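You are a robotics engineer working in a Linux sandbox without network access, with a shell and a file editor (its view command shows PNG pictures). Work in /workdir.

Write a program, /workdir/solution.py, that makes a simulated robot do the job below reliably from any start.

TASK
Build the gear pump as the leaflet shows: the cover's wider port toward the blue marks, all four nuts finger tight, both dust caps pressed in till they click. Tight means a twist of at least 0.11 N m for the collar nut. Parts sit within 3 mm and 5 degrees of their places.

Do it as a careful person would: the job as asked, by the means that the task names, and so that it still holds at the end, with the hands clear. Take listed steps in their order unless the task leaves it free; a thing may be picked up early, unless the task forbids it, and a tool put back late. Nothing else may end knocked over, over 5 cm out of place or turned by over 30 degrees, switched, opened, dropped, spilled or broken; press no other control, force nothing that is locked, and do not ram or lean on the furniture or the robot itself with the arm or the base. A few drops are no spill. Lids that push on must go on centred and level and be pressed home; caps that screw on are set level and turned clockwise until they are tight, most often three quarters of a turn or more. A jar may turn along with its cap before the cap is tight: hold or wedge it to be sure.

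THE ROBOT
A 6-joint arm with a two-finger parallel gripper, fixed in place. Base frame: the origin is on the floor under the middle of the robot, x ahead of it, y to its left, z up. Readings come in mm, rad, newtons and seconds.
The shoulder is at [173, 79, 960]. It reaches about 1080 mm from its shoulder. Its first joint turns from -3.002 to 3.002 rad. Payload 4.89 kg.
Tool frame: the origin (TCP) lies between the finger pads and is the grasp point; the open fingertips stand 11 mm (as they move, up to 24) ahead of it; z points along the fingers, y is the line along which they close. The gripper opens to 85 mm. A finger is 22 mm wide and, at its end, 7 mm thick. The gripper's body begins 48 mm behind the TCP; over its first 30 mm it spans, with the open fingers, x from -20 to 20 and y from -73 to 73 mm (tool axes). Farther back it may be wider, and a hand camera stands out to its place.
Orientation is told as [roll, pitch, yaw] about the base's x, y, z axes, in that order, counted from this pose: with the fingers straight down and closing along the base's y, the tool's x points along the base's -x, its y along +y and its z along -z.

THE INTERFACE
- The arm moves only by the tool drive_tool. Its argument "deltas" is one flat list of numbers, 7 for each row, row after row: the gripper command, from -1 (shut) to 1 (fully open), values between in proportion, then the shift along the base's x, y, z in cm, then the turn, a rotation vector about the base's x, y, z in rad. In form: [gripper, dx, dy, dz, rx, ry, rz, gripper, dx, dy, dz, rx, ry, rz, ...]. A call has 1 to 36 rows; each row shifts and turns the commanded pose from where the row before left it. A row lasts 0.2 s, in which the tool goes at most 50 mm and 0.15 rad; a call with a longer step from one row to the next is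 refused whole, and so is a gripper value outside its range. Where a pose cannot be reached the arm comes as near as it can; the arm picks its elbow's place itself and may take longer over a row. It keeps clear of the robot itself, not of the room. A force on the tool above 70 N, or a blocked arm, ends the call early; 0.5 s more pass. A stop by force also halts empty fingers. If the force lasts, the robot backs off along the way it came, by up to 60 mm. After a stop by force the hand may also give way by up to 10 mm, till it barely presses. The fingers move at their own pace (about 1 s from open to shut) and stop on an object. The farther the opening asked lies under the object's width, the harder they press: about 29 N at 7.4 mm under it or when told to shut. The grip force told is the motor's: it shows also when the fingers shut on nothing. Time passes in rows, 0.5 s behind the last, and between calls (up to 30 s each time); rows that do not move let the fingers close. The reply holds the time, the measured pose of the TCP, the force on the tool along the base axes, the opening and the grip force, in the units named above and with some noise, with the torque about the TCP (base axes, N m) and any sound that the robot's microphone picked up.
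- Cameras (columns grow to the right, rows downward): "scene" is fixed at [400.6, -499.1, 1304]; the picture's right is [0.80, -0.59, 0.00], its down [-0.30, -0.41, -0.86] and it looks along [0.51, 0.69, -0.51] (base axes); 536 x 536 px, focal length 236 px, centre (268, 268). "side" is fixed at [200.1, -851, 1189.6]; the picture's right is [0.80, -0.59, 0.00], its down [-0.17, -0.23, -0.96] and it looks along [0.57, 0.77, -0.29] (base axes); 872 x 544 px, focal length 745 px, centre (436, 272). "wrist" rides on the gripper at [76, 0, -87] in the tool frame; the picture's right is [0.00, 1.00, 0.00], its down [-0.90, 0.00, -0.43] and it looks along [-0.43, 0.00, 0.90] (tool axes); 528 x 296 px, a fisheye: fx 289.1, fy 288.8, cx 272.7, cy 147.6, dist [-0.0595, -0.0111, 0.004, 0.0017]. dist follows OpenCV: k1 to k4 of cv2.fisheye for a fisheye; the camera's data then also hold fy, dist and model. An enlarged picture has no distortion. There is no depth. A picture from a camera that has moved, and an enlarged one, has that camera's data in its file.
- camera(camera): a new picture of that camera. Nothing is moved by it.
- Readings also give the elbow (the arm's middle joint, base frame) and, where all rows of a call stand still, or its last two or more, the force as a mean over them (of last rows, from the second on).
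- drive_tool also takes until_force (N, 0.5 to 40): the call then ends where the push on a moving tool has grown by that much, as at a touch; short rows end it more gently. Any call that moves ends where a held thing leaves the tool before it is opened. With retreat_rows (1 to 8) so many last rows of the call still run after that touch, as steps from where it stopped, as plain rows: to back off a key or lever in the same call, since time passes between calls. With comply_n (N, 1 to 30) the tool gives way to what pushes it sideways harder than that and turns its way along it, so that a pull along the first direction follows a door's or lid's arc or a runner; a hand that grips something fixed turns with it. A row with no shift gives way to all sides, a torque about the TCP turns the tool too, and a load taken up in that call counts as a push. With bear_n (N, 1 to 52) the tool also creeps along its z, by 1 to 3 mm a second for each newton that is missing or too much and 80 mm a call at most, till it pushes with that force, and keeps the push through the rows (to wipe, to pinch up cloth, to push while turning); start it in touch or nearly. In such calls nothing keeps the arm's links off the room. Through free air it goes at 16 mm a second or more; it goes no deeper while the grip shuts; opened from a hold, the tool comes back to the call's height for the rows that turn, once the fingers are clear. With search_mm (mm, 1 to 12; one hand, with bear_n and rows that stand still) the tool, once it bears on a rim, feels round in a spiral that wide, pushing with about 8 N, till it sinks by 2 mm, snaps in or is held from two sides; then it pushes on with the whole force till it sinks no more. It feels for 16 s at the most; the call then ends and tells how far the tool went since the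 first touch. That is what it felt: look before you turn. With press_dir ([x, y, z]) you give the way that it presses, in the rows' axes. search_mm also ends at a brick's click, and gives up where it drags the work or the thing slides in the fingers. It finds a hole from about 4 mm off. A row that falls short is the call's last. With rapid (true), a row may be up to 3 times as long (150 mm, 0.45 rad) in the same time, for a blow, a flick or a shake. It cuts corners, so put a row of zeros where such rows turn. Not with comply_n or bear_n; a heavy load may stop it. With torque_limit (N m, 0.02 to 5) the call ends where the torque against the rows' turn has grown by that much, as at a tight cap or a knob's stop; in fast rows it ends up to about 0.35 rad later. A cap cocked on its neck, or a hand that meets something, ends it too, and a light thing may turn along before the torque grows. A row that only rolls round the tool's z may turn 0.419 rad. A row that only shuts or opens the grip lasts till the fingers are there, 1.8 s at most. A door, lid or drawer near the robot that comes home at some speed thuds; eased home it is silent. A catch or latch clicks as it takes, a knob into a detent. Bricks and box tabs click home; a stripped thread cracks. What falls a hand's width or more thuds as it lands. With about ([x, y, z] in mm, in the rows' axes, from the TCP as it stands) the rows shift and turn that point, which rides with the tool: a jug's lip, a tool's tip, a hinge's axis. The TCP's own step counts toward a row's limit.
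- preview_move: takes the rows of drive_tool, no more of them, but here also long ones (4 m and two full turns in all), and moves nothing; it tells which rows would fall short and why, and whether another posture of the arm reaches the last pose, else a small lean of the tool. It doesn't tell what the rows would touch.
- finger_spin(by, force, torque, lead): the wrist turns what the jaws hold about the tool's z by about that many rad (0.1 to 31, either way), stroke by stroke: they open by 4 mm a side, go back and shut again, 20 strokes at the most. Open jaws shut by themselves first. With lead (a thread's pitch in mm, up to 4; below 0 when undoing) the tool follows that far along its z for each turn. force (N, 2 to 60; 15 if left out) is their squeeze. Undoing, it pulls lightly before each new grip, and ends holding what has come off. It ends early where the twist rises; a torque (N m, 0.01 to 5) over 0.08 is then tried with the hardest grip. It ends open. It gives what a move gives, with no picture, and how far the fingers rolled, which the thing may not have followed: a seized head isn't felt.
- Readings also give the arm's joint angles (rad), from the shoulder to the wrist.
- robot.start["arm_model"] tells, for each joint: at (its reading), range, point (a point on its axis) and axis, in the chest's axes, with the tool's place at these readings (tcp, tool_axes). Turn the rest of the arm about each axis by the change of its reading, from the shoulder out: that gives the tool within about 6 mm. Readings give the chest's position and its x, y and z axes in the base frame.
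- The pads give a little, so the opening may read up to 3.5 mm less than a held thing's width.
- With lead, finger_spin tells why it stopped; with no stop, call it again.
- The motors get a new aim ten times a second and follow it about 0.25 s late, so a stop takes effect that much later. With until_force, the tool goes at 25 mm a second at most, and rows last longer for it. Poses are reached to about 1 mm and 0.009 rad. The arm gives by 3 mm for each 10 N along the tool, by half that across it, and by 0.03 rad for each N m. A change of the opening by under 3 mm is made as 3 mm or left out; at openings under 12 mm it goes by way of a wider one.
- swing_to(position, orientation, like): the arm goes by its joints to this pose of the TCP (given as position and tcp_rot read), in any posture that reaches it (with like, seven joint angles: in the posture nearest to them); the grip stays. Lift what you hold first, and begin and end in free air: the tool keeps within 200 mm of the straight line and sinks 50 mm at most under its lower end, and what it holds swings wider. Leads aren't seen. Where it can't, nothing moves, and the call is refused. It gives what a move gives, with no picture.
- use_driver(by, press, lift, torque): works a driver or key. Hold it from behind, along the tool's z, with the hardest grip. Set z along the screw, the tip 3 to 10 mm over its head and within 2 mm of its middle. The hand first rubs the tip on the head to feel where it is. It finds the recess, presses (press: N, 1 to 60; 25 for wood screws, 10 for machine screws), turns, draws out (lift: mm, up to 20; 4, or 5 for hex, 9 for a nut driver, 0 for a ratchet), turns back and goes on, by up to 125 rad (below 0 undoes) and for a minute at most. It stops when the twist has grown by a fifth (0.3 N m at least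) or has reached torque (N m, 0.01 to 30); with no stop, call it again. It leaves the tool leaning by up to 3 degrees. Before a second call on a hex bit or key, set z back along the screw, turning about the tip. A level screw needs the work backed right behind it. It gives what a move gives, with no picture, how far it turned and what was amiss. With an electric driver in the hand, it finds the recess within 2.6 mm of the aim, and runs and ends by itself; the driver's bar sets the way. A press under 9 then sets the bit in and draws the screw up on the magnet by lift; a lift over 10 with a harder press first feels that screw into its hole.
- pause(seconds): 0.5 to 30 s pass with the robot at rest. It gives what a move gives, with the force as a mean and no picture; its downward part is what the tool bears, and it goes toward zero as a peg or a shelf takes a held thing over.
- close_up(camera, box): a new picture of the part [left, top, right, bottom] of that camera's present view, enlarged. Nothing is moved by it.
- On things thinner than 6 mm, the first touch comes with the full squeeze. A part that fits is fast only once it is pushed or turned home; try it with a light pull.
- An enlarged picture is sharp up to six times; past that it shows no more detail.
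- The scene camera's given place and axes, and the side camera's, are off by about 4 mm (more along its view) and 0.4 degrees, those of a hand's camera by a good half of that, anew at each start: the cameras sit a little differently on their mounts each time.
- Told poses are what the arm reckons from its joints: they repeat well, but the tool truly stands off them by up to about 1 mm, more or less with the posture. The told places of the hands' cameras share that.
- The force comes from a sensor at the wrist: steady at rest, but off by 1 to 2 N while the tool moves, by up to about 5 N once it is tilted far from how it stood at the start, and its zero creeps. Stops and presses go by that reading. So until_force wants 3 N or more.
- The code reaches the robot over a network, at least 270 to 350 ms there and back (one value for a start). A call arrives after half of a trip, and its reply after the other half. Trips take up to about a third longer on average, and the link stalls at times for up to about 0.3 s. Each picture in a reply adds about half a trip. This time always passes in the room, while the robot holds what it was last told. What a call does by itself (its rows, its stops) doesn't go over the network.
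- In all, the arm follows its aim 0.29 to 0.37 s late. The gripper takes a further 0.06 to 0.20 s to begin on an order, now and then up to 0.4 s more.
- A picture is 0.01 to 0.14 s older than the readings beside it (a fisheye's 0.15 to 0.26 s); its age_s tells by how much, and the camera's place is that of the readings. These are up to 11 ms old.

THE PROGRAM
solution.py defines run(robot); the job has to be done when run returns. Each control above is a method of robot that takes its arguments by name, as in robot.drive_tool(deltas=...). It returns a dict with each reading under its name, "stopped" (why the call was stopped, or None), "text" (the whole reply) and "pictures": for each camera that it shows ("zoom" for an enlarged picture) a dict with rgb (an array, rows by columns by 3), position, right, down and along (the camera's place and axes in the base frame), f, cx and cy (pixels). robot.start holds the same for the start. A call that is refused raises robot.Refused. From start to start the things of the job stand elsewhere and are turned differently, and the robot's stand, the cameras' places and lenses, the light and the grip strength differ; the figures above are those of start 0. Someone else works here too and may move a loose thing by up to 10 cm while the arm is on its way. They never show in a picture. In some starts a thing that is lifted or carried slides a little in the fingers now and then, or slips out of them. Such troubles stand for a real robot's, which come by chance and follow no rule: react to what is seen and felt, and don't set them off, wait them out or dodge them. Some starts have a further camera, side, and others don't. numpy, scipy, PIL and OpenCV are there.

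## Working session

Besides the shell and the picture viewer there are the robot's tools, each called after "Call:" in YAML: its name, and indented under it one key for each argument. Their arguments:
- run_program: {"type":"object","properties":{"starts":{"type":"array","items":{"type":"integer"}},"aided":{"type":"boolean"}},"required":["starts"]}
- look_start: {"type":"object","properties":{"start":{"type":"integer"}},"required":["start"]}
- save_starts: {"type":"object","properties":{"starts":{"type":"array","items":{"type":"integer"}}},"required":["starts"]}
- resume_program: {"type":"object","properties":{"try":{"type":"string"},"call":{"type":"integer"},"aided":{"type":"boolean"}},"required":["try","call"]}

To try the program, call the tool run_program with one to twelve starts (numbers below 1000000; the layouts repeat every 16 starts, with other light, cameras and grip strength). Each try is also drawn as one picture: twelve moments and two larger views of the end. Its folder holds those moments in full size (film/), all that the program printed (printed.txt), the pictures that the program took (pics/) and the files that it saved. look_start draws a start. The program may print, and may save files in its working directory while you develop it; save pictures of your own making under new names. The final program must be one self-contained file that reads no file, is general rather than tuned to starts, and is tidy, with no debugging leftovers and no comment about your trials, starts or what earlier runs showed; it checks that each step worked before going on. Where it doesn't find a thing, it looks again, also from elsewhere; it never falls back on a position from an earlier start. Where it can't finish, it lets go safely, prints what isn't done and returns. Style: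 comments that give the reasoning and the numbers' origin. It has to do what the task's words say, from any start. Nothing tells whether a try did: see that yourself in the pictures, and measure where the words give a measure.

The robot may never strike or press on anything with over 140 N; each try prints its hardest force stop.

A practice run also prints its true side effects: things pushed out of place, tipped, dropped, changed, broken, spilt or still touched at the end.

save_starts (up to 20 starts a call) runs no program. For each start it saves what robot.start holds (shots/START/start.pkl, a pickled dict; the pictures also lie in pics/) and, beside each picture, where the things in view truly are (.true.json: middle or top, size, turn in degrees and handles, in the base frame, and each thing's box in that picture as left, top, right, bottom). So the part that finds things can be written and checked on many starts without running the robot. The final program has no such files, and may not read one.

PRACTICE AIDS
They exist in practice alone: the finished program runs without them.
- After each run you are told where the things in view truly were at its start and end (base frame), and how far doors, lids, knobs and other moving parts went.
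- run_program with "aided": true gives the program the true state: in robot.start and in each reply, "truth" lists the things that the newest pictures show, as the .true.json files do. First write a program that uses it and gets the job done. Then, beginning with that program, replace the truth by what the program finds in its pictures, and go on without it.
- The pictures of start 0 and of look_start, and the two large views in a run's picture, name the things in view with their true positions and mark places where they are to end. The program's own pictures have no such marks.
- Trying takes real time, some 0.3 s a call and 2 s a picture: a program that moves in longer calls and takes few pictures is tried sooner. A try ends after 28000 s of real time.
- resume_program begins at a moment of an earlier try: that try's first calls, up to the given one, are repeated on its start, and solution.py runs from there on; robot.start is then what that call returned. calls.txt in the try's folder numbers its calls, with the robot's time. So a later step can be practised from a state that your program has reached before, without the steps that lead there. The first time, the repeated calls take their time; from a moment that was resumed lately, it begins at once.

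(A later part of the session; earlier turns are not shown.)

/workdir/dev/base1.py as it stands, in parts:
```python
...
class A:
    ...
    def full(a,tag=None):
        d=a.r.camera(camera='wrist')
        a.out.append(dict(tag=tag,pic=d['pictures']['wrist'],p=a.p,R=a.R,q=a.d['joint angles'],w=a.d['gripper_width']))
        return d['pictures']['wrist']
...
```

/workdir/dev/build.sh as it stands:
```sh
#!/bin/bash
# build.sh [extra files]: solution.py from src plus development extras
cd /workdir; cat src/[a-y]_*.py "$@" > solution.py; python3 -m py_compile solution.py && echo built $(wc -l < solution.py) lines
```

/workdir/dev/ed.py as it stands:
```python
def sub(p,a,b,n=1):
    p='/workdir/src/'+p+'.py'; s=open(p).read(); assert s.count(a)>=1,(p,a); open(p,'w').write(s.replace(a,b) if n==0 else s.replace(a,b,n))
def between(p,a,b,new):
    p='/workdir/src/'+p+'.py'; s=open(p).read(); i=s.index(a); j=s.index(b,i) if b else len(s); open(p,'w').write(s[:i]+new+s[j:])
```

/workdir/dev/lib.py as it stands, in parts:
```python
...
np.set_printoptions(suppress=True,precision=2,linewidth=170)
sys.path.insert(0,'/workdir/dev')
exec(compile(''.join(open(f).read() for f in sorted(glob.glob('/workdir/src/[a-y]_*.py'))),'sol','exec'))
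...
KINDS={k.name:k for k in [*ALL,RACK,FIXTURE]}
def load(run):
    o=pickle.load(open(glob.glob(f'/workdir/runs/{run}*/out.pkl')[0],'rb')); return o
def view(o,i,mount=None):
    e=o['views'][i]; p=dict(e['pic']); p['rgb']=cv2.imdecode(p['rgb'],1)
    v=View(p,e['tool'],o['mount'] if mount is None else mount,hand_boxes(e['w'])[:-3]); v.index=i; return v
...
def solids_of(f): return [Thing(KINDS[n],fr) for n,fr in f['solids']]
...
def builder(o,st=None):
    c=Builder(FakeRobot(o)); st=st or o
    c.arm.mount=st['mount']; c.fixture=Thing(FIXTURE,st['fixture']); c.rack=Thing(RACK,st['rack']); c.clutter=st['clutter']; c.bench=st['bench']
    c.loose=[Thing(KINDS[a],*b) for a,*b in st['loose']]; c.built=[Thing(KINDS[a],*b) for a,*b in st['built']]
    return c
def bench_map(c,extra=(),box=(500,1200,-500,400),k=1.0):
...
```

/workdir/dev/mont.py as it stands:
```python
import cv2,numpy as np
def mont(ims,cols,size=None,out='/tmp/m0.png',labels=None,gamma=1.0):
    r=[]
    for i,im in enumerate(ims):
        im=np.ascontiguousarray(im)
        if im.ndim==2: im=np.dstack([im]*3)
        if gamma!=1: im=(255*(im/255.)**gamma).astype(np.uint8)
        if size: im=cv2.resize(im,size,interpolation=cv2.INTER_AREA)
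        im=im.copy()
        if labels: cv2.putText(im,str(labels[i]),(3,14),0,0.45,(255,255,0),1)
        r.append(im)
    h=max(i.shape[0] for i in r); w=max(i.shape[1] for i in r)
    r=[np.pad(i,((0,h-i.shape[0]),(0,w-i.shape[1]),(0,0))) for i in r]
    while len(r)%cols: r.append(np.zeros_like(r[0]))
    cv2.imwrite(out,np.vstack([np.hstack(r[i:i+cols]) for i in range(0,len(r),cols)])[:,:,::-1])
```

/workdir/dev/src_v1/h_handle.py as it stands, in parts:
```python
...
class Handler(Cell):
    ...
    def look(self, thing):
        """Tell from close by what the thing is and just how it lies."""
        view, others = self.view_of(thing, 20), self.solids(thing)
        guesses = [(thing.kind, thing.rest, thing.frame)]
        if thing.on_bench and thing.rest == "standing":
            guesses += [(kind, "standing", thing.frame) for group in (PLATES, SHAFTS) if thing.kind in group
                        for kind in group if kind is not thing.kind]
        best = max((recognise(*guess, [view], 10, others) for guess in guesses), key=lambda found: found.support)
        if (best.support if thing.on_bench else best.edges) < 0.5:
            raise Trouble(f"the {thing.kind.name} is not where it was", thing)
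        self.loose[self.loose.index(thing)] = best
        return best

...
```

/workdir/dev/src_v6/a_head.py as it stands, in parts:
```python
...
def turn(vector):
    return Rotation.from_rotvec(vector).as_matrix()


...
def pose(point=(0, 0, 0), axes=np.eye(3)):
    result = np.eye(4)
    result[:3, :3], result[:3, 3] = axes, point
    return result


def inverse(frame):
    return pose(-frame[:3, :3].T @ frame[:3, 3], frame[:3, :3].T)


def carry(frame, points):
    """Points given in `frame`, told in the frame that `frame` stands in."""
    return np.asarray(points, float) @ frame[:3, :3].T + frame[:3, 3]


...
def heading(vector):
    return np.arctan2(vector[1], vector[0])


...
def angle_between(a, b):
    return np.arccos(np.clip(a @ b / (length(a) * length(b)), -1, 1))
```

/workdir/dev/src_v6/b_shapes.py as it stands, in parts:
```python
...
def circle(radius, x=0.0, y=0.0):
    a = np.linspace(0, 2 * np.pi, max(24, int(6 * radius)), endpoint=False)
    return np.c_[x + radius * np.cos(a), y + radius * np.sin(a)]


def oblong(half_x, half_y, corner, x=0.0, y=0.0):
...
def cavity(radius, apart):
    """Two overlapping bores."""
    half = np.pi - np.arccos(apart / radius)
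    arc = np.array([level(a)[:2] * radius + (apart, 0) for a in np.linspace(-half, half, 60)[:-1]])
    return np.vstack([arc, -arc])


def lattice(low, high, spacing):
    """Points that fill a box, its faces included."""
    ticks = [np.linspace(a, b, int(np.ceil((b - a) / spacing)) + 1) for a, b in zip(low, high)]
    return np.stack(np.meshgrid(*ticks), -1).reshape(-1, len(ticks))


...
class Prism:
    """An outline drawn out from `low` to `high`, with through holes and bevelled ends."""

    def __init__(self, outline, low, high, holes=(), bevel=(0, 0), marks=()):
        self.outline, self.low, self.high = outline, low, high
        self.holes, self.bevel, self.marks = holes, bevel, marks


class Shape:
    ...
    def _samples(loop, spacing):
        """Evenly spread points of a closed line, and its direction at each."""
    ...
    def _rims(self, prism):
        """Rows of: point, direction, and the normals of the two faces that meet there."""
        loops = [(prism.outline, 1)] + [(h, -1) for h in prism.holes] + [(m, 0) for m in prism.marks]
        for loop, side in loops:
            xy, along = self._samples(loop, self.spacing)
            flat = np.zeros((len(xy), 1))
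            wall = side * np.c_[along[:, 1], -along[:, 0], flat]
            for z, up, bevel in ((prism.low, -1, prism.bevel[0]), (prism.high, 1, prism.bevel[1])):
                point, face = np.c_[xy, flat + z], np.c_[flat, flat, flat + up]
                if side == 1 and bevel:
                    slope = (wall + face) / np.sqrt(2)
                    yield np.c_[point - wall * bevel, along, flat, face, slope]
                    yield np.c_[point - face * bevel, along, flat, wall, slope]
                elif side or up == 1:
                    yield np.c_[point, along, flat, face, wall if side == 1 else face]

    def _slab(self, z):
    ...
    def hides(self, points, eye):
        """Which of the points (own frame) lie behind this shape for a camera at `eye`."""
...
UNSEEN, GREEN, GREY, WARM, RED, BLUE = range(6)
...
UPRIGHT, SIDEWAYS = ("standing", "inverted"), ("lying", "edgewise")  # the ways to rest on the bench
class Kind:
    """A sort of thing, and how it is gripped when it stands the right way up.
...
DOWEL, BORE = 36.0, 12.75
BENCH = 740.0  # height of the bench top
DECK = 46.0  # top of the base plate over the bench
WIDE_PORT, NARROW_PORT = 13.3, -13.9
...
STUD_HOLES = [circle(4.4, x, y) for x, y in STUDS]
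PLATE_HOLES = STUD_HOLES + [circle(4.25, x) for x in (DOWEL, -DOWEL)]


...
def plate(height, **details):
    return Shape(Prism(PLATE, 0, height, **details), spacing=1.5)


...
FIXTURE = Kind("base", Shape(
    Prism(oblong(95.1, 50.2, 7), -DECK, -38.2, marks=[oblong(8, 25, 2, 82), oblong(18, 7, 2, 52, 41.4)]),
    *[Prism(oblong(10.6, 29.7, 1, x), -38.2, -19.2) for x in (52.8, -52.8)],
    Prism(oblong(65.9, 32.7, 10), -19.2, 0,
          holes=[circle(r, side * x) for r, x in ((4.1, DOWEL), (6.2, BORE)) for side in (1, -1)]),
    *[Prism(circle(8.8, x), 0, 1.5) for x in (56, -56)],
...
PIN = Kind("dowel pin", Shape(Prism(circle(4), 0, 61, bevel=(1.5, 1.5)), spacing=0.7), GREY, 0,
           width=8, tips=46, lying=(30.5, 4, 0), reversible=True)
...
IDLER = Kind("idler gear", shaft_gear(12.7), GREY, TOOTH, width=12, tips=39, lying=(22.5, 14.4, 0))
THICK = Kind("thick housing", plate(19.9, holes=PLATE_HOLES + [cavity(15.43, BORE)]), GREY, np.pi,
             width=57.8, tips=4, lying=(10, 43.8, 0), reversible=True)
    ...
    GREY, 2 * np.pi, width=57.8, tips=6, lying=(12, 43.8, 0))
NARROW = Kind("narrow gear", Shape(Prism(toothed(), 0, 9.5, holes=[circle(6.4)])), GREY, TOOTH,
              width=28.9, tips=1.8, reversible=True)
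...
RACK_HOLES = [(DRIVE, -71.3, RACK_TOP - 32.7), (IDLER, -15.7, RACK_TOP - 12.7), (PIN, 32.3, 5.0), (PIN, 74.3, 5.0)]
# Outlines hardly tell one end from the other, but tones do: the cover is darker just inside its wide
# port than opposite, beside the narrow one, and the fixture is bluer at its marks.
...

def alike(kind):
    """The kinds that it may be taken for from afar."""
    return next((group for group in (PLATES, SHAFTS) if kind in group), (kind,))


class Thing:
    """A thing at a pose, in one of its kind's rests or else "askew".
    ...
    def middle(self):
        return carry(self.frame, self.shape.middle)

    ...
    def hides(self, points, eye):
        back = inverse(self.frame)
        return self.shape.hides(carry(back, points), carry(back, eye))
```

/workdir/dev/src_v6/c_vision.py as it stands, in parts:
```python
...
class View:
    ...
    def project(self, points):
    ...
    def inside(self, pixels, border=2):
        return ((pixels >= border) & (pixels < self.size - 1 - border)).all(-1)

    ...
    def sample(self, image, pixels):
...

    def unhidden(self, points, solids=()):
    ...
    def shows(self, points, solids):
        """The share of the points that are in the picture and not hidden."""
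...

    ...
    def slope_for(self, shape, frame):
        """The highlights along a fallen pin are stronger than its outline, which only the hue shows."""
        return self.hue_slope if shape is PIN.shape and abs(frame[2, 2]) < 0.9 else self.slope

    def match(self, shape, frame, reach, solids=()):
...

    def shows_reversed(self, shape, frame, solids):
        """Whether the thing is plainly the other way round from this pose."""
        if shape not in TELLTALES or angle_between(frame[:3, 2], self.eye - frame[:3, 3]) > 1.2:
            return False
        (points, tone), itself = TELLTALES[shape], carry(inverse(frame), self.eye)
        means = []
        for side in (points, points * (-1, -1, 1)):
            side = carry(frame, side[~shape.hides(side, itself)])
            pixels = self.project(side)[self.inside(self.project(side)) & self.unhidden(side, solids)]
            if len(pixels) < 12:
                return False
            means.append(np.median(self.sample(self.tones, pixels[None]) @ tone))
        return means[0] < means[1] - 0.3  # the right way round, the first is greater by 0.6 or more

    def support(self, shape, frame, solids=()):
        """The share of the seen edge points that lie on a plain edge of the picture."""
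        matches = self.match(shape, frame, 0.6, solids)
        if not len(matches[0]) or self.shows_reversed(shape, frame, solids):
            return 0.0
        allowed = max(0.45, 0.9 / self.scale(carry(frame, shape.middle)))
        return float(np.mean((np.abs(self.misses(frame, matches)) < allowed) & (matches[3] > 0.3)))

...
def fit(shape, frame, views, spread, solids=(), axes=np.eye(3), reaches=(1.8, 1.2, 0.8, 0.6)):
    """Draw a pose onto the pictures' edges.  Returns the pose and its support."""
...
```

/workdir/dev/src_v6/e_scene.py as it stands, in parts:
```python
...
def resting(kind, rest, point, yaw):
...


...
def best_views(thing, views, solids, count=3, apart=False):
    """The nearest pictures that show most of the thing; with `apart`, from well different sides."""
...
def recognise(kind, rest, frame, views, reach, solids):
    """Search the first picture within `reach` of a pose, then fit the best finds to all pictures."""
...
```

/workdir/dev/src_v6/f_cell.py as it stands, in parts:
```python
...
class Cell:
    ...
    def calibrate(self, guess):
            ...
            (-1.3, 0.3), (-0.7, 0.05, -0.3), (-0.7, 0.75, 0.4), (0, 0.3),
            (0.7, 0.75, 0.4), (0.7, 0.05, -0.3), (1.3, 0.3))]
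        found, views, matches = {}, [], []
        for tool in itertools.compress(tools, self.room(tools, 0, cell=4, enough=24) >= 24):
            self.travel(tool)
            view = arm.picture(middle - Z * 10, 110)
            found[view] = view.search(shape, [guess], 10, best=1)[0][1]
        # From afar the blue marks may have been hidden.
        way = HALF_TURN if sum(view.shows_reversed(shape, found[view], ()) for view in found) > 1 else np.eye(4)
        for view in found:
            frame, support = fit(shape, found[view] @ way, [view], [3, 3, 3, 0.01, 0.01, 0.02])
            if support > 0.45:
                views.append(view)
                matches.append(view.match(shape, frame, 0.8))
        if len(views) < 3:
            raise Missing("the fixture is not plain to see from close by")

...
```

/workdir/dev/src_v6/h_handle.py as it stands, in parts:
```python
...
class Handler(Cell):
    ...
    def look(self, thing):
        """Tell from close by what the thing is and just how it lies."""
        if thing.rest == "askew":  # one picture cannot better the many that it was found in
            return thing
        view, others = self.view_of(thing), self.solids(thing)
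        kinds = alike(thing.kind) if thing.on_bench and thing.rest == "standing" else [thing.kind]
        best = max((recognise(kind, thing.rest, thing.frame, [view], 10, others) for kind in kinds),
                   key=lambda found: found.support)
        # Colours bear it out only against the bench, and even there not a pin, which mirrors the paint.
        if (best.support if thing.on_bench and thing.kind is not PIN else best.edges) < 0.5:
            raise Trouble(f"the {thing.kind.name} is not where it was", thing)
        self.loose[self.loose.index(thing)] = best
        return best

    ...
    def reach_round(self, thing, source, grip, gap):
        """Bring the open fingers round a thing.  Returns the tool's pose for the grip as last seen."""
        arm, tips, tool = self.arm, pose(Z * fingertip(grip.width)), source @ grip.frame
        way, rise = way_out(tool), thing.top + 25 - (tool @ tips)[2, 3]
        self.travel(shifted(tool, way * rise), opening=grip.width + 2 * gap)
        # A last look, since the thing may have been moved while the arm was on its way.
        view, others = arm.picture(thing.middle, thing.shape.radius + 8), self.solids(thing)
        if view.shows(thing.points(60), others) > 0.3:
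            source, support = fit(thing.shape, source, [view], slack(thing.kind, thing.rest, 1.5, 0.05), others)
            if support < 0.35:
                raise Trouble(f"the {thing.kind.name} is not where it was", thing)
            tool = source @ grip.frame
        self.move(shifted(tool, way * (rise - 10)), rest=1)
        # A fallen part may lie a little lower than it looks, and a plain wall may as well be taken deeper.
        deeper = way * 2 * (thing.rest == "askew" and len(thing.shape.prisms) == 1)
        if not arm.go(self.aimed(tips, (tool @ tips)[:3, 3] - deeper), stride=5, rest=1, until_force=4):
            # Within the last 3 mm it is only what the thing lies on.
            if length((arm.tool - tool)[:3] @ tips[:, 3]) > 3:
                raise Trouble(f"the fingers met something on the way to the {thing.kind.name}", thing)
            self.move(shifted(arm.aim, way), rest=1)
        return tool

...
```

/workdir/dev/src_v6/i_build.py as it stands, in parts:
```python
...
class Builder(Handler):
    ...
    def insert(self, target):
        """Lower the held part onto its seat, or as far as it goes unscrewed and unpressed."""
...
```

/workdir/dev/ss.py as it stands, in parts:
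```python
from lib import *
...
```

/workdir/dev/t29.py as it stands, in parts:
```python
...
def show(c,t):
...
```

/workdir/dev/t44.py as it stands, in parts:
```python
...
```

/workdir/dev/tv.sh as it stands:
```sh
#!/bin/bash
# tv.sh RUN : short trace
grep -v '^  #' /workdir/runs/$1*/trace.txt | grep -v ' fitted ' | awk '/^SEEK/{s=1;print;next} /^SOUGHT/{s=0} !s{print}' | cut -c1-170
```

View /tmp/m1.png

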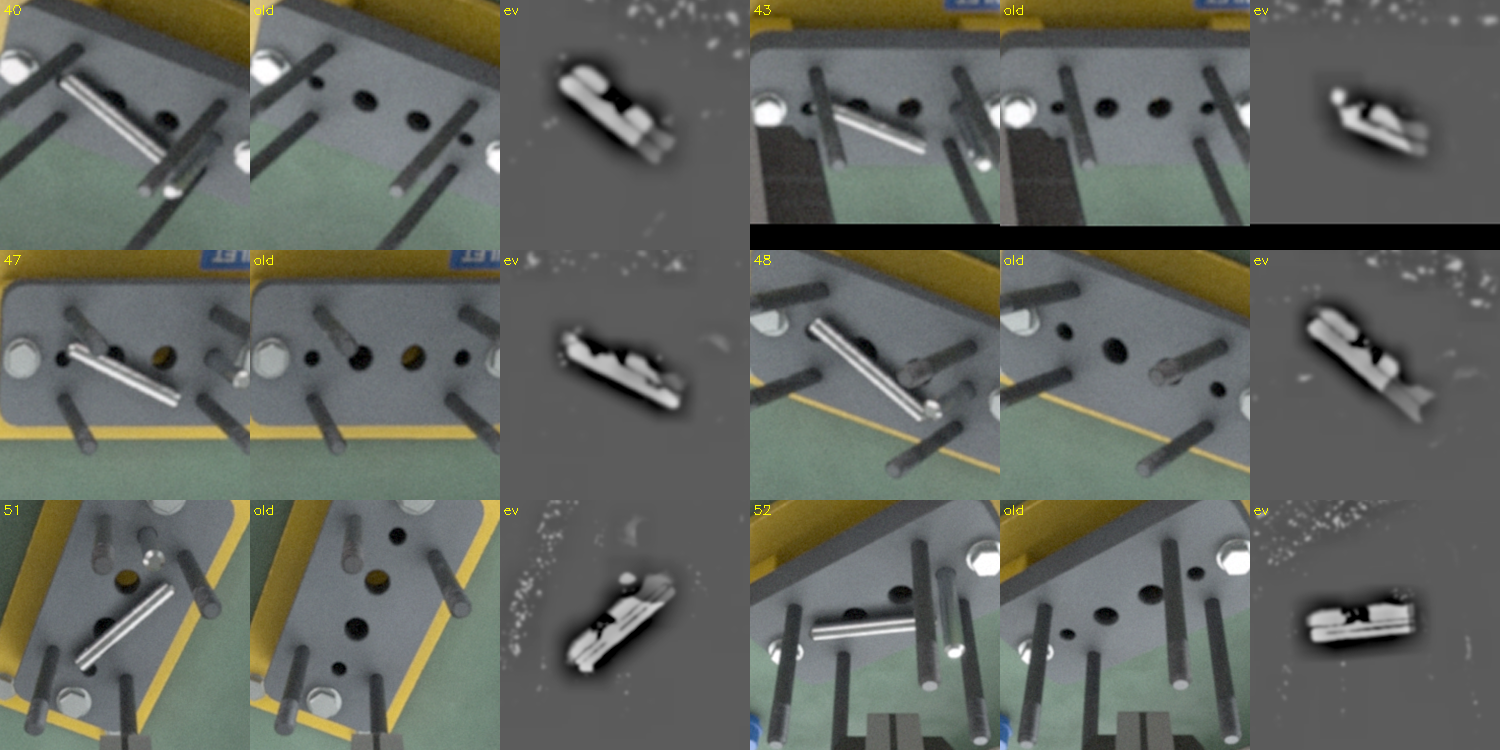

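View /tmp/m0.png

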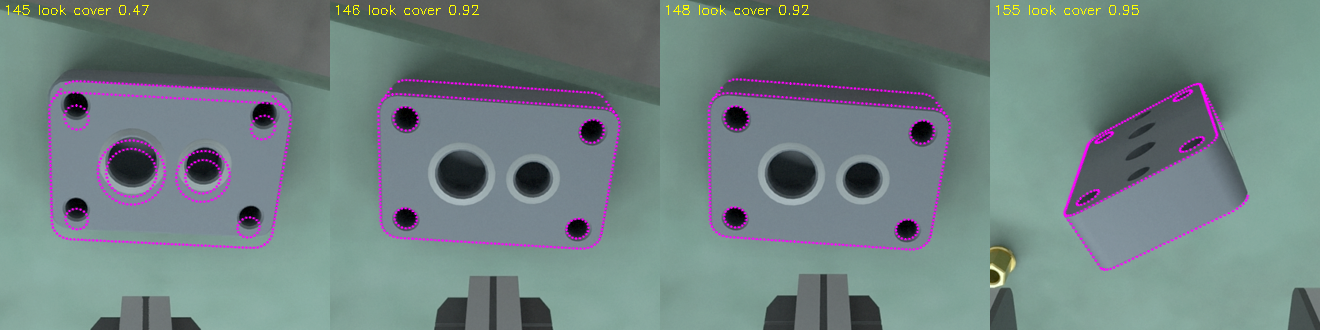

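```bash
cd /workdir && cat > dev/t54.py <<'EOF'
from lib import *
# standing versus inverted on recorded close looks
res=collections.defaultdict(list)
for run in sys.argv[1:]:
    o=load(run); seen={}
    for i,f in enumerate(o['fits']):
        if f['who']=='look' and f['support']>seen.get(f['view'],(0,None))[0]: seen[f['view']]=(f['support'],i)
    for s,i in seen.values():
        f=o['fits'][i]; k=KINDS[f['kind']]; t=Thing(k,f['frame'])
        if not t.on_bench or abs(t.frame[2,2])<0.99 or s<0.5: continue
        v=view(o,f['view'],o['views'][f['view']]['mount']); sol=solids_of(f); out={}
        yaw=heading(t.frame[:3,0])
        for q in alike(k):
            for rest in UPRIGHT:
                if rest in q.rests: out[q.name,rest]=recognise(q,rest,resting(q,rest,t.middle,yaw),[v],10,sol).support
        inv=max([x for (n,r),x in out.items() if r=='inverted'],default=None)
        if inv is None: continue
        st=max(x for (n,r),x in out.items() if r=='standing')
        res[k.name].append((round(float(inv-st),2),round(float(st),2),run[-6:],i,round(t.frame[2,2])))
for k,r in res.items(): print(k,len(r),sorted(r,reverse=True)[:4],'min',min(r)[0])
EOF
(python3 dev/t54.py $(ls runs | grep -E '^02[67]' | while read r; do [ -f runs/$r/out.pkl ] && echo $r; done) 029_start16 > /tmp/a.txt 2>&1 &); python3 dev/t27.py 029_start26:0,1,2,12 028_start29:0,3; sleep 100; cat /tmp/a.txt
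```

```text
26 0 dowel  13 t 3 7 11 guess [886.  89. 792.] 0.27 -> askew [886.3  91.8 790.9] [-0.43 -0.9  -0.  ] fill 0.24 e 0.23 s 0.24
26 1 dowel  16 t 3 6 10 guess [887.  92. 791.] 0.26 -> askew [886.3  92.4 791.4] [-0.42 -0.91  0.  ] fill 0.24 e 0.17 s 0.20
26 2 dowel  16 t 2 8 13 guess [884.  87. 791.] 0.27 -> askew [885.9  91.4 791.4] [-0.43 -0.9  -0.01] fill 0.25 e 0.15 s 0.19
26 12 dowel  16 t 3 7 9 guess [885.  88. 792.] 0.26 -> askew [886.   91.9 791.7] [-0.42 -0.91 -0.03] fill 0.25 e 0.24 s 0.25
29 0 dowel  19 t 3 9 11 guess [791. -10. 792.] 0.30 -> askew [791.8  -8.  791.4] [-0.01  1.   -0.03] fill 0.28 e 0.49 s 0.37
29 3 dowel  19 t 3 8 11 guess [787.  -9. 792.] 0.34 -> askew [786.8  -8.7 791.5] [ 0.   -1.   -0.03] fill 0.33 e 0.50 s 0.41
drive gear 19 [(-0.06, 0.85, 'art105', 11, 1), (-0.06, 0.85, 'art105', 8, 1), (-0.06, 0.82, 'art101', 15, 1), (-0.07, 0.86, 'tart98', 14, 1)] min -0.1
thick housing 16 [(-0.2, 0.99, 'tart16', 77, 1), (-0.23, 0.99, 'tart16', 82, 1), (-0.25, 1.0, 'tart97', 17, 1), (-0.25, 1.0, 'art100', 17, 1)] min -0.38
centre plate 17 [(-0.61, 0.99, 'art119', 26, 1), (-0.66, 0.91, 'tart97', 26, 1), (-0.73, 0.93, 'tart16', 101, 1), (-0.74, 0.94, 'art100', 26, 1)] min -0.84
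thin housing 18 [(-0.27, 1.0, 'art102', 54, 1), (-0.27, 0.98, 'art119', 41, 1), (-0.28, 0.91, 'art105', 54, 1), (-0.29, 1.0, 'art106', 47, 1)] min -0.49
cover 20 [(0.13, 0.86, 'tart98', 59, 1), (0.1, 0.89, 'art114', 57, 1), (0.06, 0.92, 'art119', 50, 1), (0.06, 0.87, 'art102', 70, 1)] min -0.06
collar nut 77 [(-0.12, 0.99, 'tart97', 75, 1), (-0.13, 0.99, 'tart99', 59, 1), (-0.13, 0.99, 'art108', 61, 1), (-0.14, 0.99, 'art114', 80, 1)] min -0.54
blue cap 11 [(-0.25, 0.98, 'tart99', 78, 1), (-0.25, 0.97, 'art100', 80, 1), (-0.25, 0.96, 'art119', 97, 1), (-0.25, 0.95, 'art105', 105, 1)] min -0.3
red cap 11 [(-0.21, 0.95, 'tart99', 89, 1), (-0.22, 0.96, 'tart97', 99, 1), (-0.22, 0.96, 'art119', 108, 1), (-0.22, 0.95, 'art114', 106, 1)] min -0.28
idler gear 1 [(-0.33, 0.88, 'tart16', 63, 1)] min -0.33
```

View /tmp/m0.png

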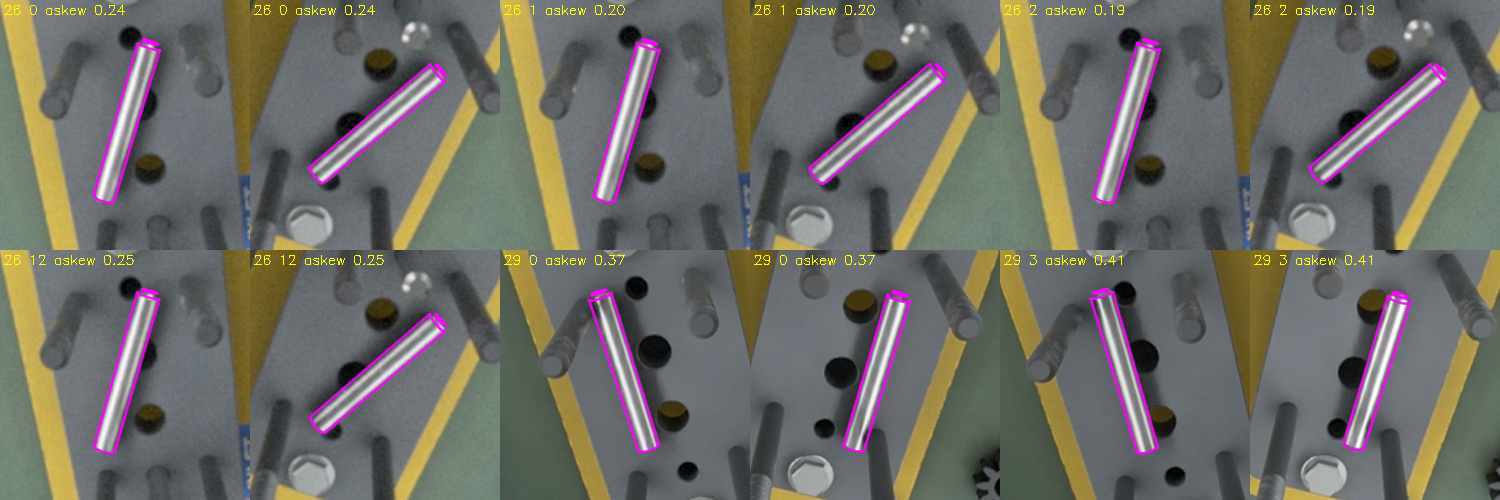

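```bash
cd /workdir && cat > /tmp/e3.py <<'EOF'
import sys; sys.path.insert(0,'/workdir/dev')
from ed import *
sub('b_shapes','''    """An outline drawn out from `low` to `high`, with through holes and bevelled ends."""

    def __init__(self, outline, low, high, holes=(), bevel=(0, 0), marks=()):
''','''    """An outline drawn out from `low` to `high`, with through holes, bevels and marks on its two ends."""

    def __init__(self, outline, low, high, holes=(), bevel=(0, 0), marks=((), ())):
''')
sub('b_shapes','''        loops = [(prism.outline, 1)] + [(h, -1) for h in prism.holes] + [(m, 0) for m in prism.marks]
        for loop, side in loops:
            xy, along = self._samples(loop, self.spacing)
            flat = np.zeros((len(xy), 1))
            wall = side * np.c_[along[:, 1], -along[:, 0], flat]
            for z, up, bevel in ((prism.low, -1, prism.bevel[0]), (prism.high, 1, prism.bevel[1])):
                point, face = np.c_[xy, flat + z], np.c_[flat, flat, flat + up]
                if side == 1 and bevel:
                    slope = (wall + face) / np.sqrt(2)
                    yield np.c_[point - wall * bevel, along, flat, face, slope]
                    yield np.c_[point - face * bevel, along, flat, wall, slope]
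                elif side or up == 1:
                    yield np.c_[point, along, flat, face, wall if side == 1 else face]
''','''        for z, up, bevel, marks in zip((prism.low, prism.high), (-1, 1), prism.bevel, prism.marks):
            for loop in (prism.outline, *prism.holes, *marks):
                xy, along = self._samples(loop, self.spacing)
                flat = np.zeros((len(xy), 1))
                point, face = np.c_[xy, flat + z], np.c_[flat, flat, flat + up]
                wall = np.c_[along[:, 1], -along[:, 0], flat] if loop is prism.outline else face
                if loop is prism.outline and bevel:
                    slope = (wall + face) / np.sqrt(2)
                    yield np.c_[point - wall * bevel, along, flat, face, slope]
                    yield np.c_[point - face * bevel, along, flat, wall, slope]
                else:
                    yield np.c_[point, along, flat, face, wall]
''')
sub('b_shapes','''marks=[oblong(8, 25, 2, 82), oblong(18, 7, 2, 52, 41.4)]),''','''marks=((), [oblong(8, 25, 2, 82), oblong(18, 7, 2, 52, 41.4)])),''')
sub('b_shapes','''PLATE_HOLES = STUD_HOLES + [circle(4.25, x) for x in (DOWEL, -DOWEL)]
''','''DOWEL_HOLES = [circle(4.25, x) for x in (DOWEL, -DOWEL)]
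SHAFT_HOLES = [circle(6.27, x) for x in (BORE, -BORE)]
HOUSING_HOLES = STUD_HOLES + DOWEL_HOLES + [cavity(15.43, BORE)]
PORTS = [circle(9.5, WIDE_PORT), circle(12.7, WIDE_PORT), circle(6.7, NARROW_PORT), circle(10.15, NARROW_PORT)]
''')
between('b_shapes','THICK = Kind(','NARROW = Kind(','''THICK = Kind("thick housing", plate(19.9, holes=HOUSING_HOLES), GREY, np.pi,
             width=57.8, tips=4, lying=(10, 43.8, 0), reversible=True)
THIN = Kind("thin housing", plate(10, holes=HOUSING_HOLES), GREY, np.pi, width=57.8, tips=1.5, reversible=True)
CENTRE = Kind("centre plate", plate(10, holes=STUD_HOLES + DOWEL_HOLES + SHAFT_HOLES), WARM, np.pi,
              width=57.8, tips=1.5, reversible=True)
COVER = Kind("cover", plate(23.7, holes=STUD_HOLES, marks=(DOWEL_HOLES + SHAFT_HOLES, PORTS)), GREY, 2 * np.pi,
             width=57.8, tips=6, lying=(12, 43.8, 0))
''')
sub('c_vision','''        """The highlights along a fallen pin are stronger than its outline, which only the hue shows."""
        return self.hue_slope if shape is PIN.shape and abs(frame[2, 2]) < 0.9 else self.slope
''','''        """The highlights along a fallen pin are stronger than its outline, which the hue shows on the bench."""
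        fallen = shape is PIN.shape and abs(frame[2, 2]) < 0.9 and carry(frame, shape.middle)[2] < BENCH + DECK
        return self.hue_slope if fallen else self.slope
''')
EOF
python3 /tmp/e3.py; awk 'length>120{print FILENAME": "FNR}' src/*.py
(python3 dev/t54.py 026_start98 027_start114 026_start119 027_start102 029_start16 028_start16 > /tmp/a.txt 2>&1 &); python3 dev/t27.py 029_start26:0,1,2,12 028_start29:0,3; cat /tmp/a.txt
```

```text
26 0 dowel  13 t 3 8 14 guess [886.  89. 792.] 0.27 -> askew [886.8  91.3 791.5] [0.41 0.91 0.08] fill 0.25 e 0.41 s 0.32
26 1 dowel  16 t 3 9 12 guess [887.  92. 791.] 0.26 -> askew [887.1  91.9 790.4] [-0.43 -0.9  -0.01] fill 0.25 e 0.46 s 0.34
26 2 dowel  16 t 3 7 11 guess [884.  87. 791.] 0.27 -> askew [886.7  91.4 790. ] [-0.43 -0.9  -0.01] fill 0.24 e 0.36 s 0.30
26 12 dowel  16 t 3 9 14 guess [885.  88. 792.] 0.26 -> askew [886.6  91.4 792.3] [-0.43 -0.9  -0.01] fill 0.25 e 0.45 s 0.33
29 0 dowel  19 t 4 11 12 guess [791. -10. 792.] 0.30 -> askew [792.7  -8.  788.6] [ 0.01 -1.   -0.01] fill 0.26 e 0.48 s 0.36
29 3 dowel  19 t 3 7 9 guess [787.  -9. 792.] 0.34 -> askew [785.5  -8.6 791.4] [-0.   -1.   -0.01] fill 0.28 e 0.44 s 0.35
drive gear 11 [(-0.07, 0.86, 'tart98', 14, 1), (-0.07, 0.86, 'tart16', 49, 1), (-0.08, 0.94, 'tart16', 10, 1), (-0.08, 0.92, 'tart16', 14, 1)] min -0.1
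thick housing 10 [(-0.25, 0.99, 'tart16', 77, 1), (-0.27, 0.99, 'tart16', 82, 1), (-0.28, 0.99, 'art114', 25, 1), (-0.31, 1.0, 'tart98', 27, 1)] min -0.4
centre plate 10 [(-0.64, 0.99, 'art119', 26, 1), (-0.75, 0.93, 'tart16', 101, 1), (-0.76, 0.94, 'tart16', 67, 1), (-0.77, 0.95, 'tart16', 95, 1)] min -0.86
thin housing 11 [(-0.33, 1.0, 'art102', 54, 1), (-0.33, 0.98, 'art119', 41, 1), (-0.37, 1.0, 'tart16', 136, 1), (-0.38, 1.0, 'tart16', 90, 1)] min -0.51
cover 15 [(0.05, 0.86, 'tart98', 59, 1), (0.02, 0.89, 'art114', 57, 1), (-0.01, 0.87, 'art102', 70, 1), (-0.03, 0.92, 'art119', 50, 1)] min -0.13
collar nut 45 [(-0.13, 0.99, 'tart16', 165, 1), (-0.14, 0.99, 'art114', 80, 1), (-0.15, 1.0, 'art119', 84, 1), (-0.15, 0.99, 'tart16', 159, 1)] min -0.54
blue cap 4 [(-0.24, 0.94, 'tart16', 197, 1), (-0.25, 0.96, 'art119', 97, 1), (-0.3, 0.98, 'art102', 116, 1), (-0.3, 0.91, 'art114', 95, 1)] min -0.3
red cap 3 [(-0.22, 0.96, 'art119', 108, 1), (-0.22, 0.95, 'art114', 106, 1), (-0.23, 0.97, 'art102', 127, 1)] min -0.23
idler gear 3 [(-0.31, 0.88, 'tart16', 33, 1), (-0.33, 0.88, 'tart16', 63, 1), (-0.35, 0.88, 'tart16', 36, 1)] min -0.35
```

```bash
cd /workdir && cat > dev/t55.py <<'EOF'
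from lib import *
import os
def contrast(v,frame,solids):
    shape=COVER.shape
    if frame[2,2]<0: frame=frame@pose(Z*23.7,turn(X*np.pi))
    if angle_between(frame[:3,2],v.eye-frame[:3,3])>1.2: return None
    pts=np.c_[circle(8.1,WIDE_PORT),np.full(48,23.7)]; m=[]
    for side in (pts,pts*(-1,-1,1)):
        side=carry(frame,side); px=v.project(side)[v.inside(v.project(side))&v.unhidden(side,solids)]
        if len(px)<12: return None
        m.append(np.median(v.sample(v.tones,px[None])@(0,0,-1)))
    return round(float(m[0]-m[1]),2)
for run in sys.argv[1:]:
    if not os.path.exists(f'runs/{run}/out.pkl'): continue
    o=load(run); r=[]
    for i,f in enumerate(o['fits']):
        if f['kind']=='cover' and f['support']>0.75:
            c=contrast(view(o,f['view'],o['views'][f['view']]['mount']),f['frame'],[t for t in solids_of(f) if t.kind is not COVER])
            if c is not None: r.append((f['who'][:2]+('I' if f['frame'][2,2]<0 else ''),c))
    far=[]
    for l in o['states'][0]['loose']:
        if l[0]=='cover':
            t=Thing(COVER,l[1]); vs=best_views(t,[view(o,i) for i in range(min(26,len(o['views']))) if o['views'][i]['tool'][2,3]>1110],[],3)
            far=[contrast(v,fit(COVER.shape,t.frame,[v],[1,1,0,0,0,0])[0],[]) for v in vs]
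    print(run[:3],run[9:],'far',far,' '.join('%s%.1f'%x for x in r),flush=True)
EOF
python3 dev/t55.py $(ls runs | grep -E '^02[5-9]')
```

```text
025 103 far [1.34, 1.42, 0.75] lo-1.6Traceback (most recent call last):
  File "/workdir/dev/t55.py", line 21, in <module>
    for l in o['states'][0]['loose']:
             ~~~~~~~~~~~^^^
IndexError: list index out of range
```

```bash
cd /workdir && sed -i "s/for l in o\['states'\]\[0\]\['loose'\]:/for l in (o['states'] or [o])[0]['loose']:/" dev/t55.py && python3 dev/t55.py $(ls runs | grep -E '^02[6-9]')
```

```text
026 105 far [1.26, 0.88, 1.01] lo1.3 re0.9 ch1.0 on1.0
026 106 far [0.94, 0.82, 0.94] lo1.6 ch1.0 lo1.3 re1.4 ch0.9 on0.9 pr1.3
026 108 far [0.91, 0.98, 0.95] lo1.5 re1.8 ch0.9 on0.9
026 119 far [1.38, 1.52, 0.86] lo1.8 lo1.9 re1.8 ch1.3 lo1.8 re2.0 ch1.4 on1.3 pr1.4
026 96 far [1.04, 1.13, 1.29] lo1.6 re1.0 ch1.1 on0.9
026 98 far [1.12, 1.14, 0.67] lo1.7 re1.6 ch1.5
027 100 far [1.12, 1.04, 1.16] lo1.6 re0.9 ch1.1 on0.9 pr1.4
027 101 far [1.29, 1.08, 1.28] lo1.7 ch1.5 on1.4
027 102 far [1.29, 0.82, None] lo1.0 lo1.8 ch1.2 lo1.6 re1.8 ch1.4 on1.3 pr1.4
027 114 far [1.39, 1.39, 0.84] lo1.9 re1.7 on1.3 pr1.4
027 97 far [1.44, 1.13, 1.17] lo1.4 re1.3 ch0.9 on0.8 pr1.4
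027 99 far [1.4, 1.2, 1.21] lo1.4 re1.2 ch1.0 on0.9
028 16 far [1.05, 1.08, 1.22] lo1.6 re1.0 lo1.7 re0.7 ch1.3 lo1.4 re1.5 ch0.7 lo1.5 re0.8 ch1.1 on0.8 pr1.4
028 20 far [1.32, 1.15, 1.47] lo1.6 re0.9 ch1.1 on0.9 pr1.4
028 26 far [0.85, 0.83, 0.93] 
028 29 far [1.09, 1.26, 1.26] 
029 16 far [1.06, 1.08, 1.21] loI-1.5 reI-1.1 loI-1.6 reI-0.7 lo1.4 re1.4 ch1.0 on0.9 pr1.4
029 23 far [1.32, 1.47, 0.82] re0.6 ch1.3
029 26 far [0.88, 0.8, 0.59] 
029 29 far [1.13, 1.27, 1.24] lo1.4 re1.5 ch1.0 on0.9 pr1.5
```

```bash
cd /workdir && cat > /tmp/e4.py <<'EOF'
import sys; sys.path.insert(0,'/workdir/dev')
from ed import *
between('b_shapes','# Outlines hardly tell one end','\n\ndef alike','''# Outlines hardly tell one end or face from the other, but tones do: the cover is darker just inside its
# wide port than opposite, beside the narrow one, but alike on its underside; the fixture is bluer at its
# marks.  Each entry: the points, the way they face, the tone's weights, and the range of the difference,
# which is 0.6 or more where there is one.
TELLTALES = {
    COVER.shape: [(np.c_[circle(8.1, WIDE_PORT), np.full(48, 23.7)], Z, (0, 0, -1), (0.3, np.inf)),
                  (np.c_[circle(8.1, WIDE_PORT), np.zeros(48)], -Z, (0, 0, -1), (-0.4, 0.4))],
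    FIXTURE.shape: [(np.vstack([lattice((76, -22, -38), (88, 22, -38), 5), lattice((37, 37, -38), (67, 46, -38), 5)]),
                     Z, (-1, 1, 0), (-0.3, np.inf))]}
''')
between('c_vision','    def shows_reversed','    def support','''    def belies(self, shape, frame, solids):
        """Whether the thing's tones show it to be the other way round, or up, from this pose."""
        eye = carry(inverse(frame), self.eye)
        for points, facing, tone, (least, most) in TELLTALES.get(shape, ()):
            sides = [carry(frame, side[~shape.hides(side, eye)]) for side in (points, points * (-1, -1, 1))]
            sides = [self.project(side)[self.inside(self.project(side)) & self.unhidden(side, solids)]
                     for side in sides]
            if angle_between(facing, eye) < 1.2 and min(map(len, sides)) >= 12:
                own, opposite = (np.median(self.sample(self.tones, pixels[None]) @ tone) for pixels in sides)
                return not least < own - opposite < most
        return False

''')
sub('c_vision','self.shows_reversed(','self.belies(')
sub('f_cell','view.shows_reversed(','view.belies(')
sub('h_handle','''        kinds = alike(thing.kind) if thing.on_bench and thing.rest == "standing" else [thing.kind]
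        best = max((recognise(kind, thing.rest, thing.frame, [view], 10, others) for kind in kinds),
                   key=lambda found: found.support)
''','''        guesses = [(thing.kind, thing.rest, thing.frame)]
        if thing.on_bench and thing.rest in UPRIGHT:
            guesses = [(kind, rest, resting(kind, rest, thing.middle, heading(thing.frame[:3, 0])))
                       for kind in alike(thing.kind) for rest in UPRIGHT if rest in kind.rests]
        # The wrong way up, a part fits worse by 0.06 at least; the usual way up gets the benefit of half that.
        best = max((recognise(*guess, [view], 10, others) for guess in guesses),
                   key=lambda found: found.support + 0.03 * (found.rest == "standing"))
''')
sub('h_handle','''            if support < 0.35:
''','''            if support < min(0.35, 0.55 * thing.edges):
''')
EOF
python3 /tmp/e4.py; awk 'length>120{print FILENAME": "FNR}' src/*.py; grep -n shows_rev src/*.py dev/x_dbg.py dev/e9.py
(python3 dev/t54.py 026_start98 027_start114 029_start16 028_start16 > /tmp/a.txt 2>&1 &)
cat > dev/t56.py <<'EOF'
from t29 import *
o=load('029_start23'); c=builder(o); print(c.arm.foot, [(t.kind.name,t.rest,t.middle.round()) for t in c.loose if t.kind is PIN], o['fixture'][:3,3])
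s=o['seeks'][1]; c=builder(o,s['state']); t=Thing(PIN,*s['found']); c.loose.append(t); show(c,t)
cv2.imwrite('/tmp/m0.png',bench_map(c,[t.points(300)],(850,1150,-250,150),3)[...,::-1])
EOF
python3 dev/t56.py; dev/tv.sh 029_start23 | head -40
```

```text
[ 60.    0.1 740. ] [('dowel pin', 'lying', array([1015.,  -55.,  745.]))] [930.26 -99.52 786.79]
dowel pin lying [781. 247. 744.] r 762 shift ('standing', array([ 0.  , -0.83, -0.56]), np.float64(5.211786704227518)) 0.4s
   any (np.float64(59.5), 4, array([ 0.,  0., -1.]), array([ 0.19,  0.11, -2.5 ]), np.float64(0.9)) 3.8s
   push (array([ -8.67, -36.51,  -1.5 ]), array([ 0.,  0., -1.]), array([13.86, 58.38,  0.  ])) 0.1s
SURVEY
SURVEYED missing []
STEP 0 dowel pin
 fit0 look dowel pin standing s 0.87 like 0.80 at [ 827.8 -436.8  775.4] d [ 0.2 -1.2  0. ]
 plan dowel pin 0.2s ('cost 0.0 gap 5.0 w 8.0 z', [0.0, 0.0, -1.0], 'swivel 0.12 0.08', 'to', [930.0, -64.0, 773.0])
 fit1 reach_round dowel pin s 0.96 d(tool) [ 0.06  0.14 -0.  ] r [0 0 0]
TROUBLE a move ended early: INJ
STEP 0 dowel pin
SEEK dowel pin [ 919.42 -168.65  906.66] 170
SOUGHT0 26s ('askew', [922.0, -207.0, 751.0], 'z', [-0.0, -0.98, -0.2], 0.51)
 plan_any dowel pin 3.4s ('cost 0.6 gap 4.0 w 8.0 z', [0.0, 0.3, -0.96])
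 fit2 reach_round dowel pin s 0.66 d(tool) [-0.47 -0.04 -0.14] r [-5  0 17]
SEEK dowel pin [780.03 244.41 750.86] 170
SOUGHT1 23s ('lying', [781.0, 247.0, 744.0], 'z', [-0.49, 0.87, 0.0], 0.61)
 fit3 look dowel pin lying s 0.94 like 1.00 at [780.8 245.8 744. ] d [ 0.2 -0.7  0. ]
 plan dowel pin 0.2s ('cost 5.2 gap 5.0 w 7.9 z', [0.0, -0.83, -0.56], 'swivel -1.37 0.54', 'to', [774.0, 358.0, 740.0])
 fit4 reach_round dowel pin s 0.51 d(tool) [-0.48  0.83 -0.37] r [-3  0  4]
 fit5 check_held dowel pin s 0.90 d(tool) [-0.   -0.34 -0.37] r [ 0  0 -4]
 fit6 look dowel pin standing s 0.87 like 0.80 at [ 832.7 -477.3  775.4] d [-0.2  0.3  0. ]
 plan dowel pin 0.2s ('cost 0.0 gap 5.0 w 8.0 z', [0.0, 0.0, -1.0], 'swivel 0.16 0.08', 'to', [930.0, -64.0, 773.0])
 fit7 reach_round dowel pin s 0.94 d(tool) [-1.06 -0.72 -0.03] r [0 0 0]
 fit8 check_held dowel pin s 0.97 d(tool) [ 0.    0.01 -0.64] r [1 6 0]
 fit9 on_seat dowel pin s 0.86 d [ 0.  -0.1  0.8] r [0 2 0]
STEP 1 dowel pin
 fit10 look dowel pin standing s 0.50 like 0.28 at [775.5 358.4 770.5] d [1.5 0.3 0. ]
 plan dowel pin 0.2s ('cost 0.0 gap 5.0 w 8.0 z', [0.0, 0.0, -1.0], 'swivel 0.00 0.16', 'to', [930.0, -136.0, 773.0])
 fit11 reach_round dowel pin s 0.93 d(tool) [-0.39  0.35 -0.02] r [0 0 0]
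TROUBLE a move ended early: INJ
STEP 1 dowel pin
 fit12 on_seat dowel pin s 0.31 d [0.  0.1 2.2] r [-3  0  0]
SEEK dowel pin [928.7  -80.94 905.73] 170
SOUGHT2 32s ('lying', [1015.0, -56.0, 744.0], 'z', [0.06, 1.0, 0.0], 0.6)
 fit13 look dowel pin lying s 0.71 like 0.99 at [1017.4  -55.2  744.3] d [2.  0.6 0. ]
 plan dowel pin 0.6s None
 plan dowel pin 3.7s None
 plan_push dowel pin 0.0s None
 plan_any dowel pin 0.8s None
TROUBLE the hand finds no way to take the dowel pin
STEP 1 dowel pin
SEEK dowel pin [1017.37  -55.22  744.31] 170
```

View /tmp/m0.png

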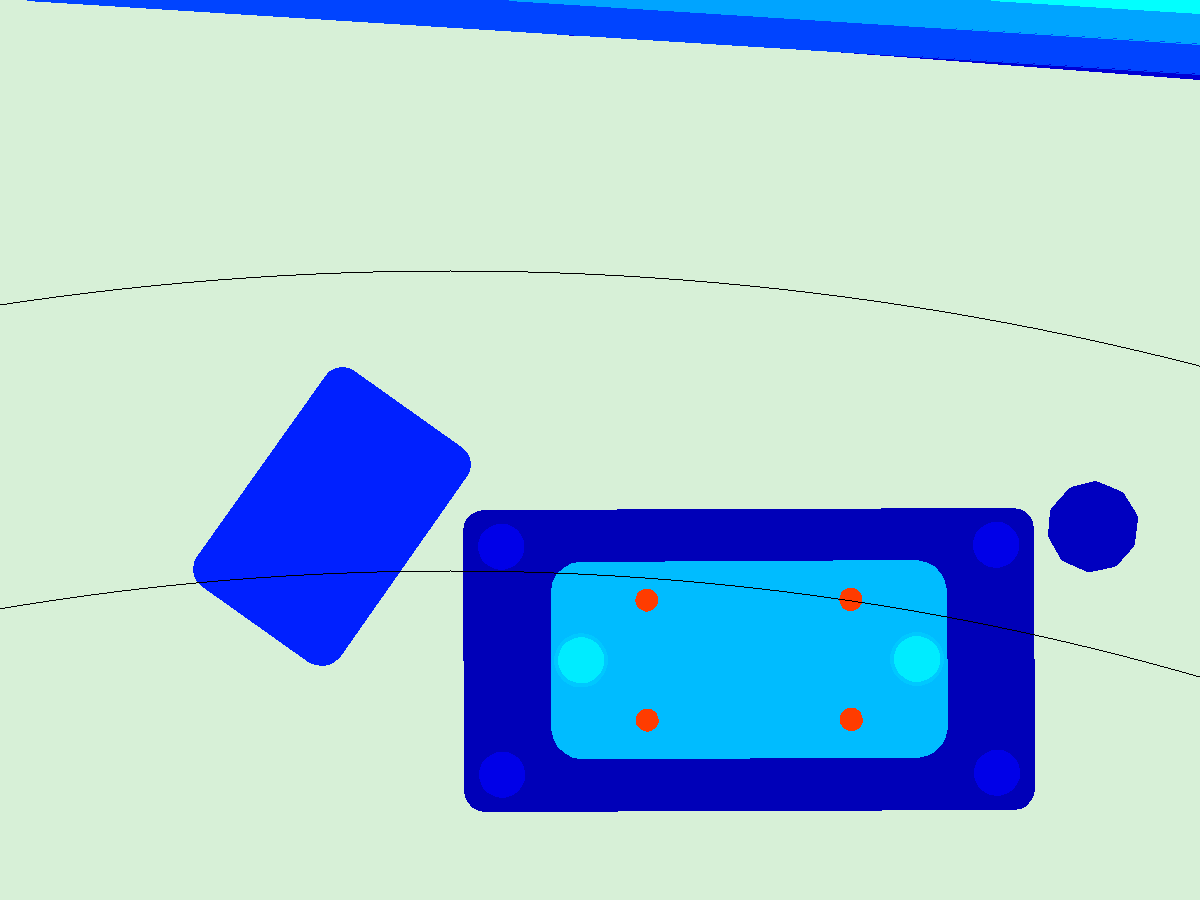

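```bash
cd /workdir && sleep 30; cat /tmp/a.txt; python3 dev/t44.py 027_start114 027_start102 026_start98 027_start97 2>&1 | tail -5
```

```text
027_start114 t 49 fixture 1.58 missing [] false []
027_start102 t 48 fixture 1.57 missing [] false []
026_start98 t 39 fixture 1.57 missing [] false []
027_start97 t 44 fixture 1.57 missing [] false []
```

```bash
cd /workdir && cat /tmp/a.txt; cp -r src dev/src_v7; dev/build.sh dev/x_dbg.py dev/e9.py
```

```text
drive gear 9 [(-0.07, 0.86, 'tart98', 14, 1), (-0.07, 0.86, 'tart16', 49, 1), (-0.08, 0.94, 'tart16', 10, 1), (-0.08, 0.92, 'tart16', 14, 1)] min -0.1
thick housing 8 [(-0.27, 0.99, 'tart16', 82, 1), (-0.31, 1.0, 'tart98', 27, 1), (-0.35, 1.0, 'tart16', 71, 1), (-0.36, 1.0, 'tart16', 86, 1)] min -1.0
centre plate 8 [(-0.75, 0.93, 'tart16', 101, 1), (-0.76, 0.94, 'tart16', 67, 1), (-0.77, 0.95, 'tart16', 95, 1), (-0.77, 0.95, 'tart16', 55, 1)] min -0.86
thin housing 8 [(-0.37, 1.0, 'tart16', 136, 1), (-0.38, 1.0, 'tart16', 90, 1), (-0.39, 1.0, 'tart98', 50, 1), (-0.39, 1.0, 'tart16', 131, 1)] min -0.51
cover 9 [(-0.86, 0.86, 'tart98', 59, 1), (-0.87, 0.87, 'tart16', 143, 1), (-0.89, 0.89, 'art114', 57, 1), (-0.9, 0.9, 'tart16', 146, -1)] min -0.96
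collar nut 36 [(-0.13, 0.99, 'tart16', 165, 1), (-0.14, 0.99, 'art114', 80, 1), (-0.15, 0.99, 'tart16', 159, 1), (-0.16, 0.99, 'tart16', 175, 1)] min -0.54
blue cap 2 [(-0.24, 0.94, 'tart16', 197, 1), (-0.3, 0.91, 'art114', 95, 1)] min -0.3
red cap 1 [(-0.22, 0.95, 'art114', 106, 1)] min -0.22
idler gear 3 [(-0.31, 0.88, 'tart16', 33, 1), (-0.33, 0.88, 'tart16', 63, 1), (-0.35, 0.88, 'tart16', 36, 1)] min -0.35
built 2179 lines
```

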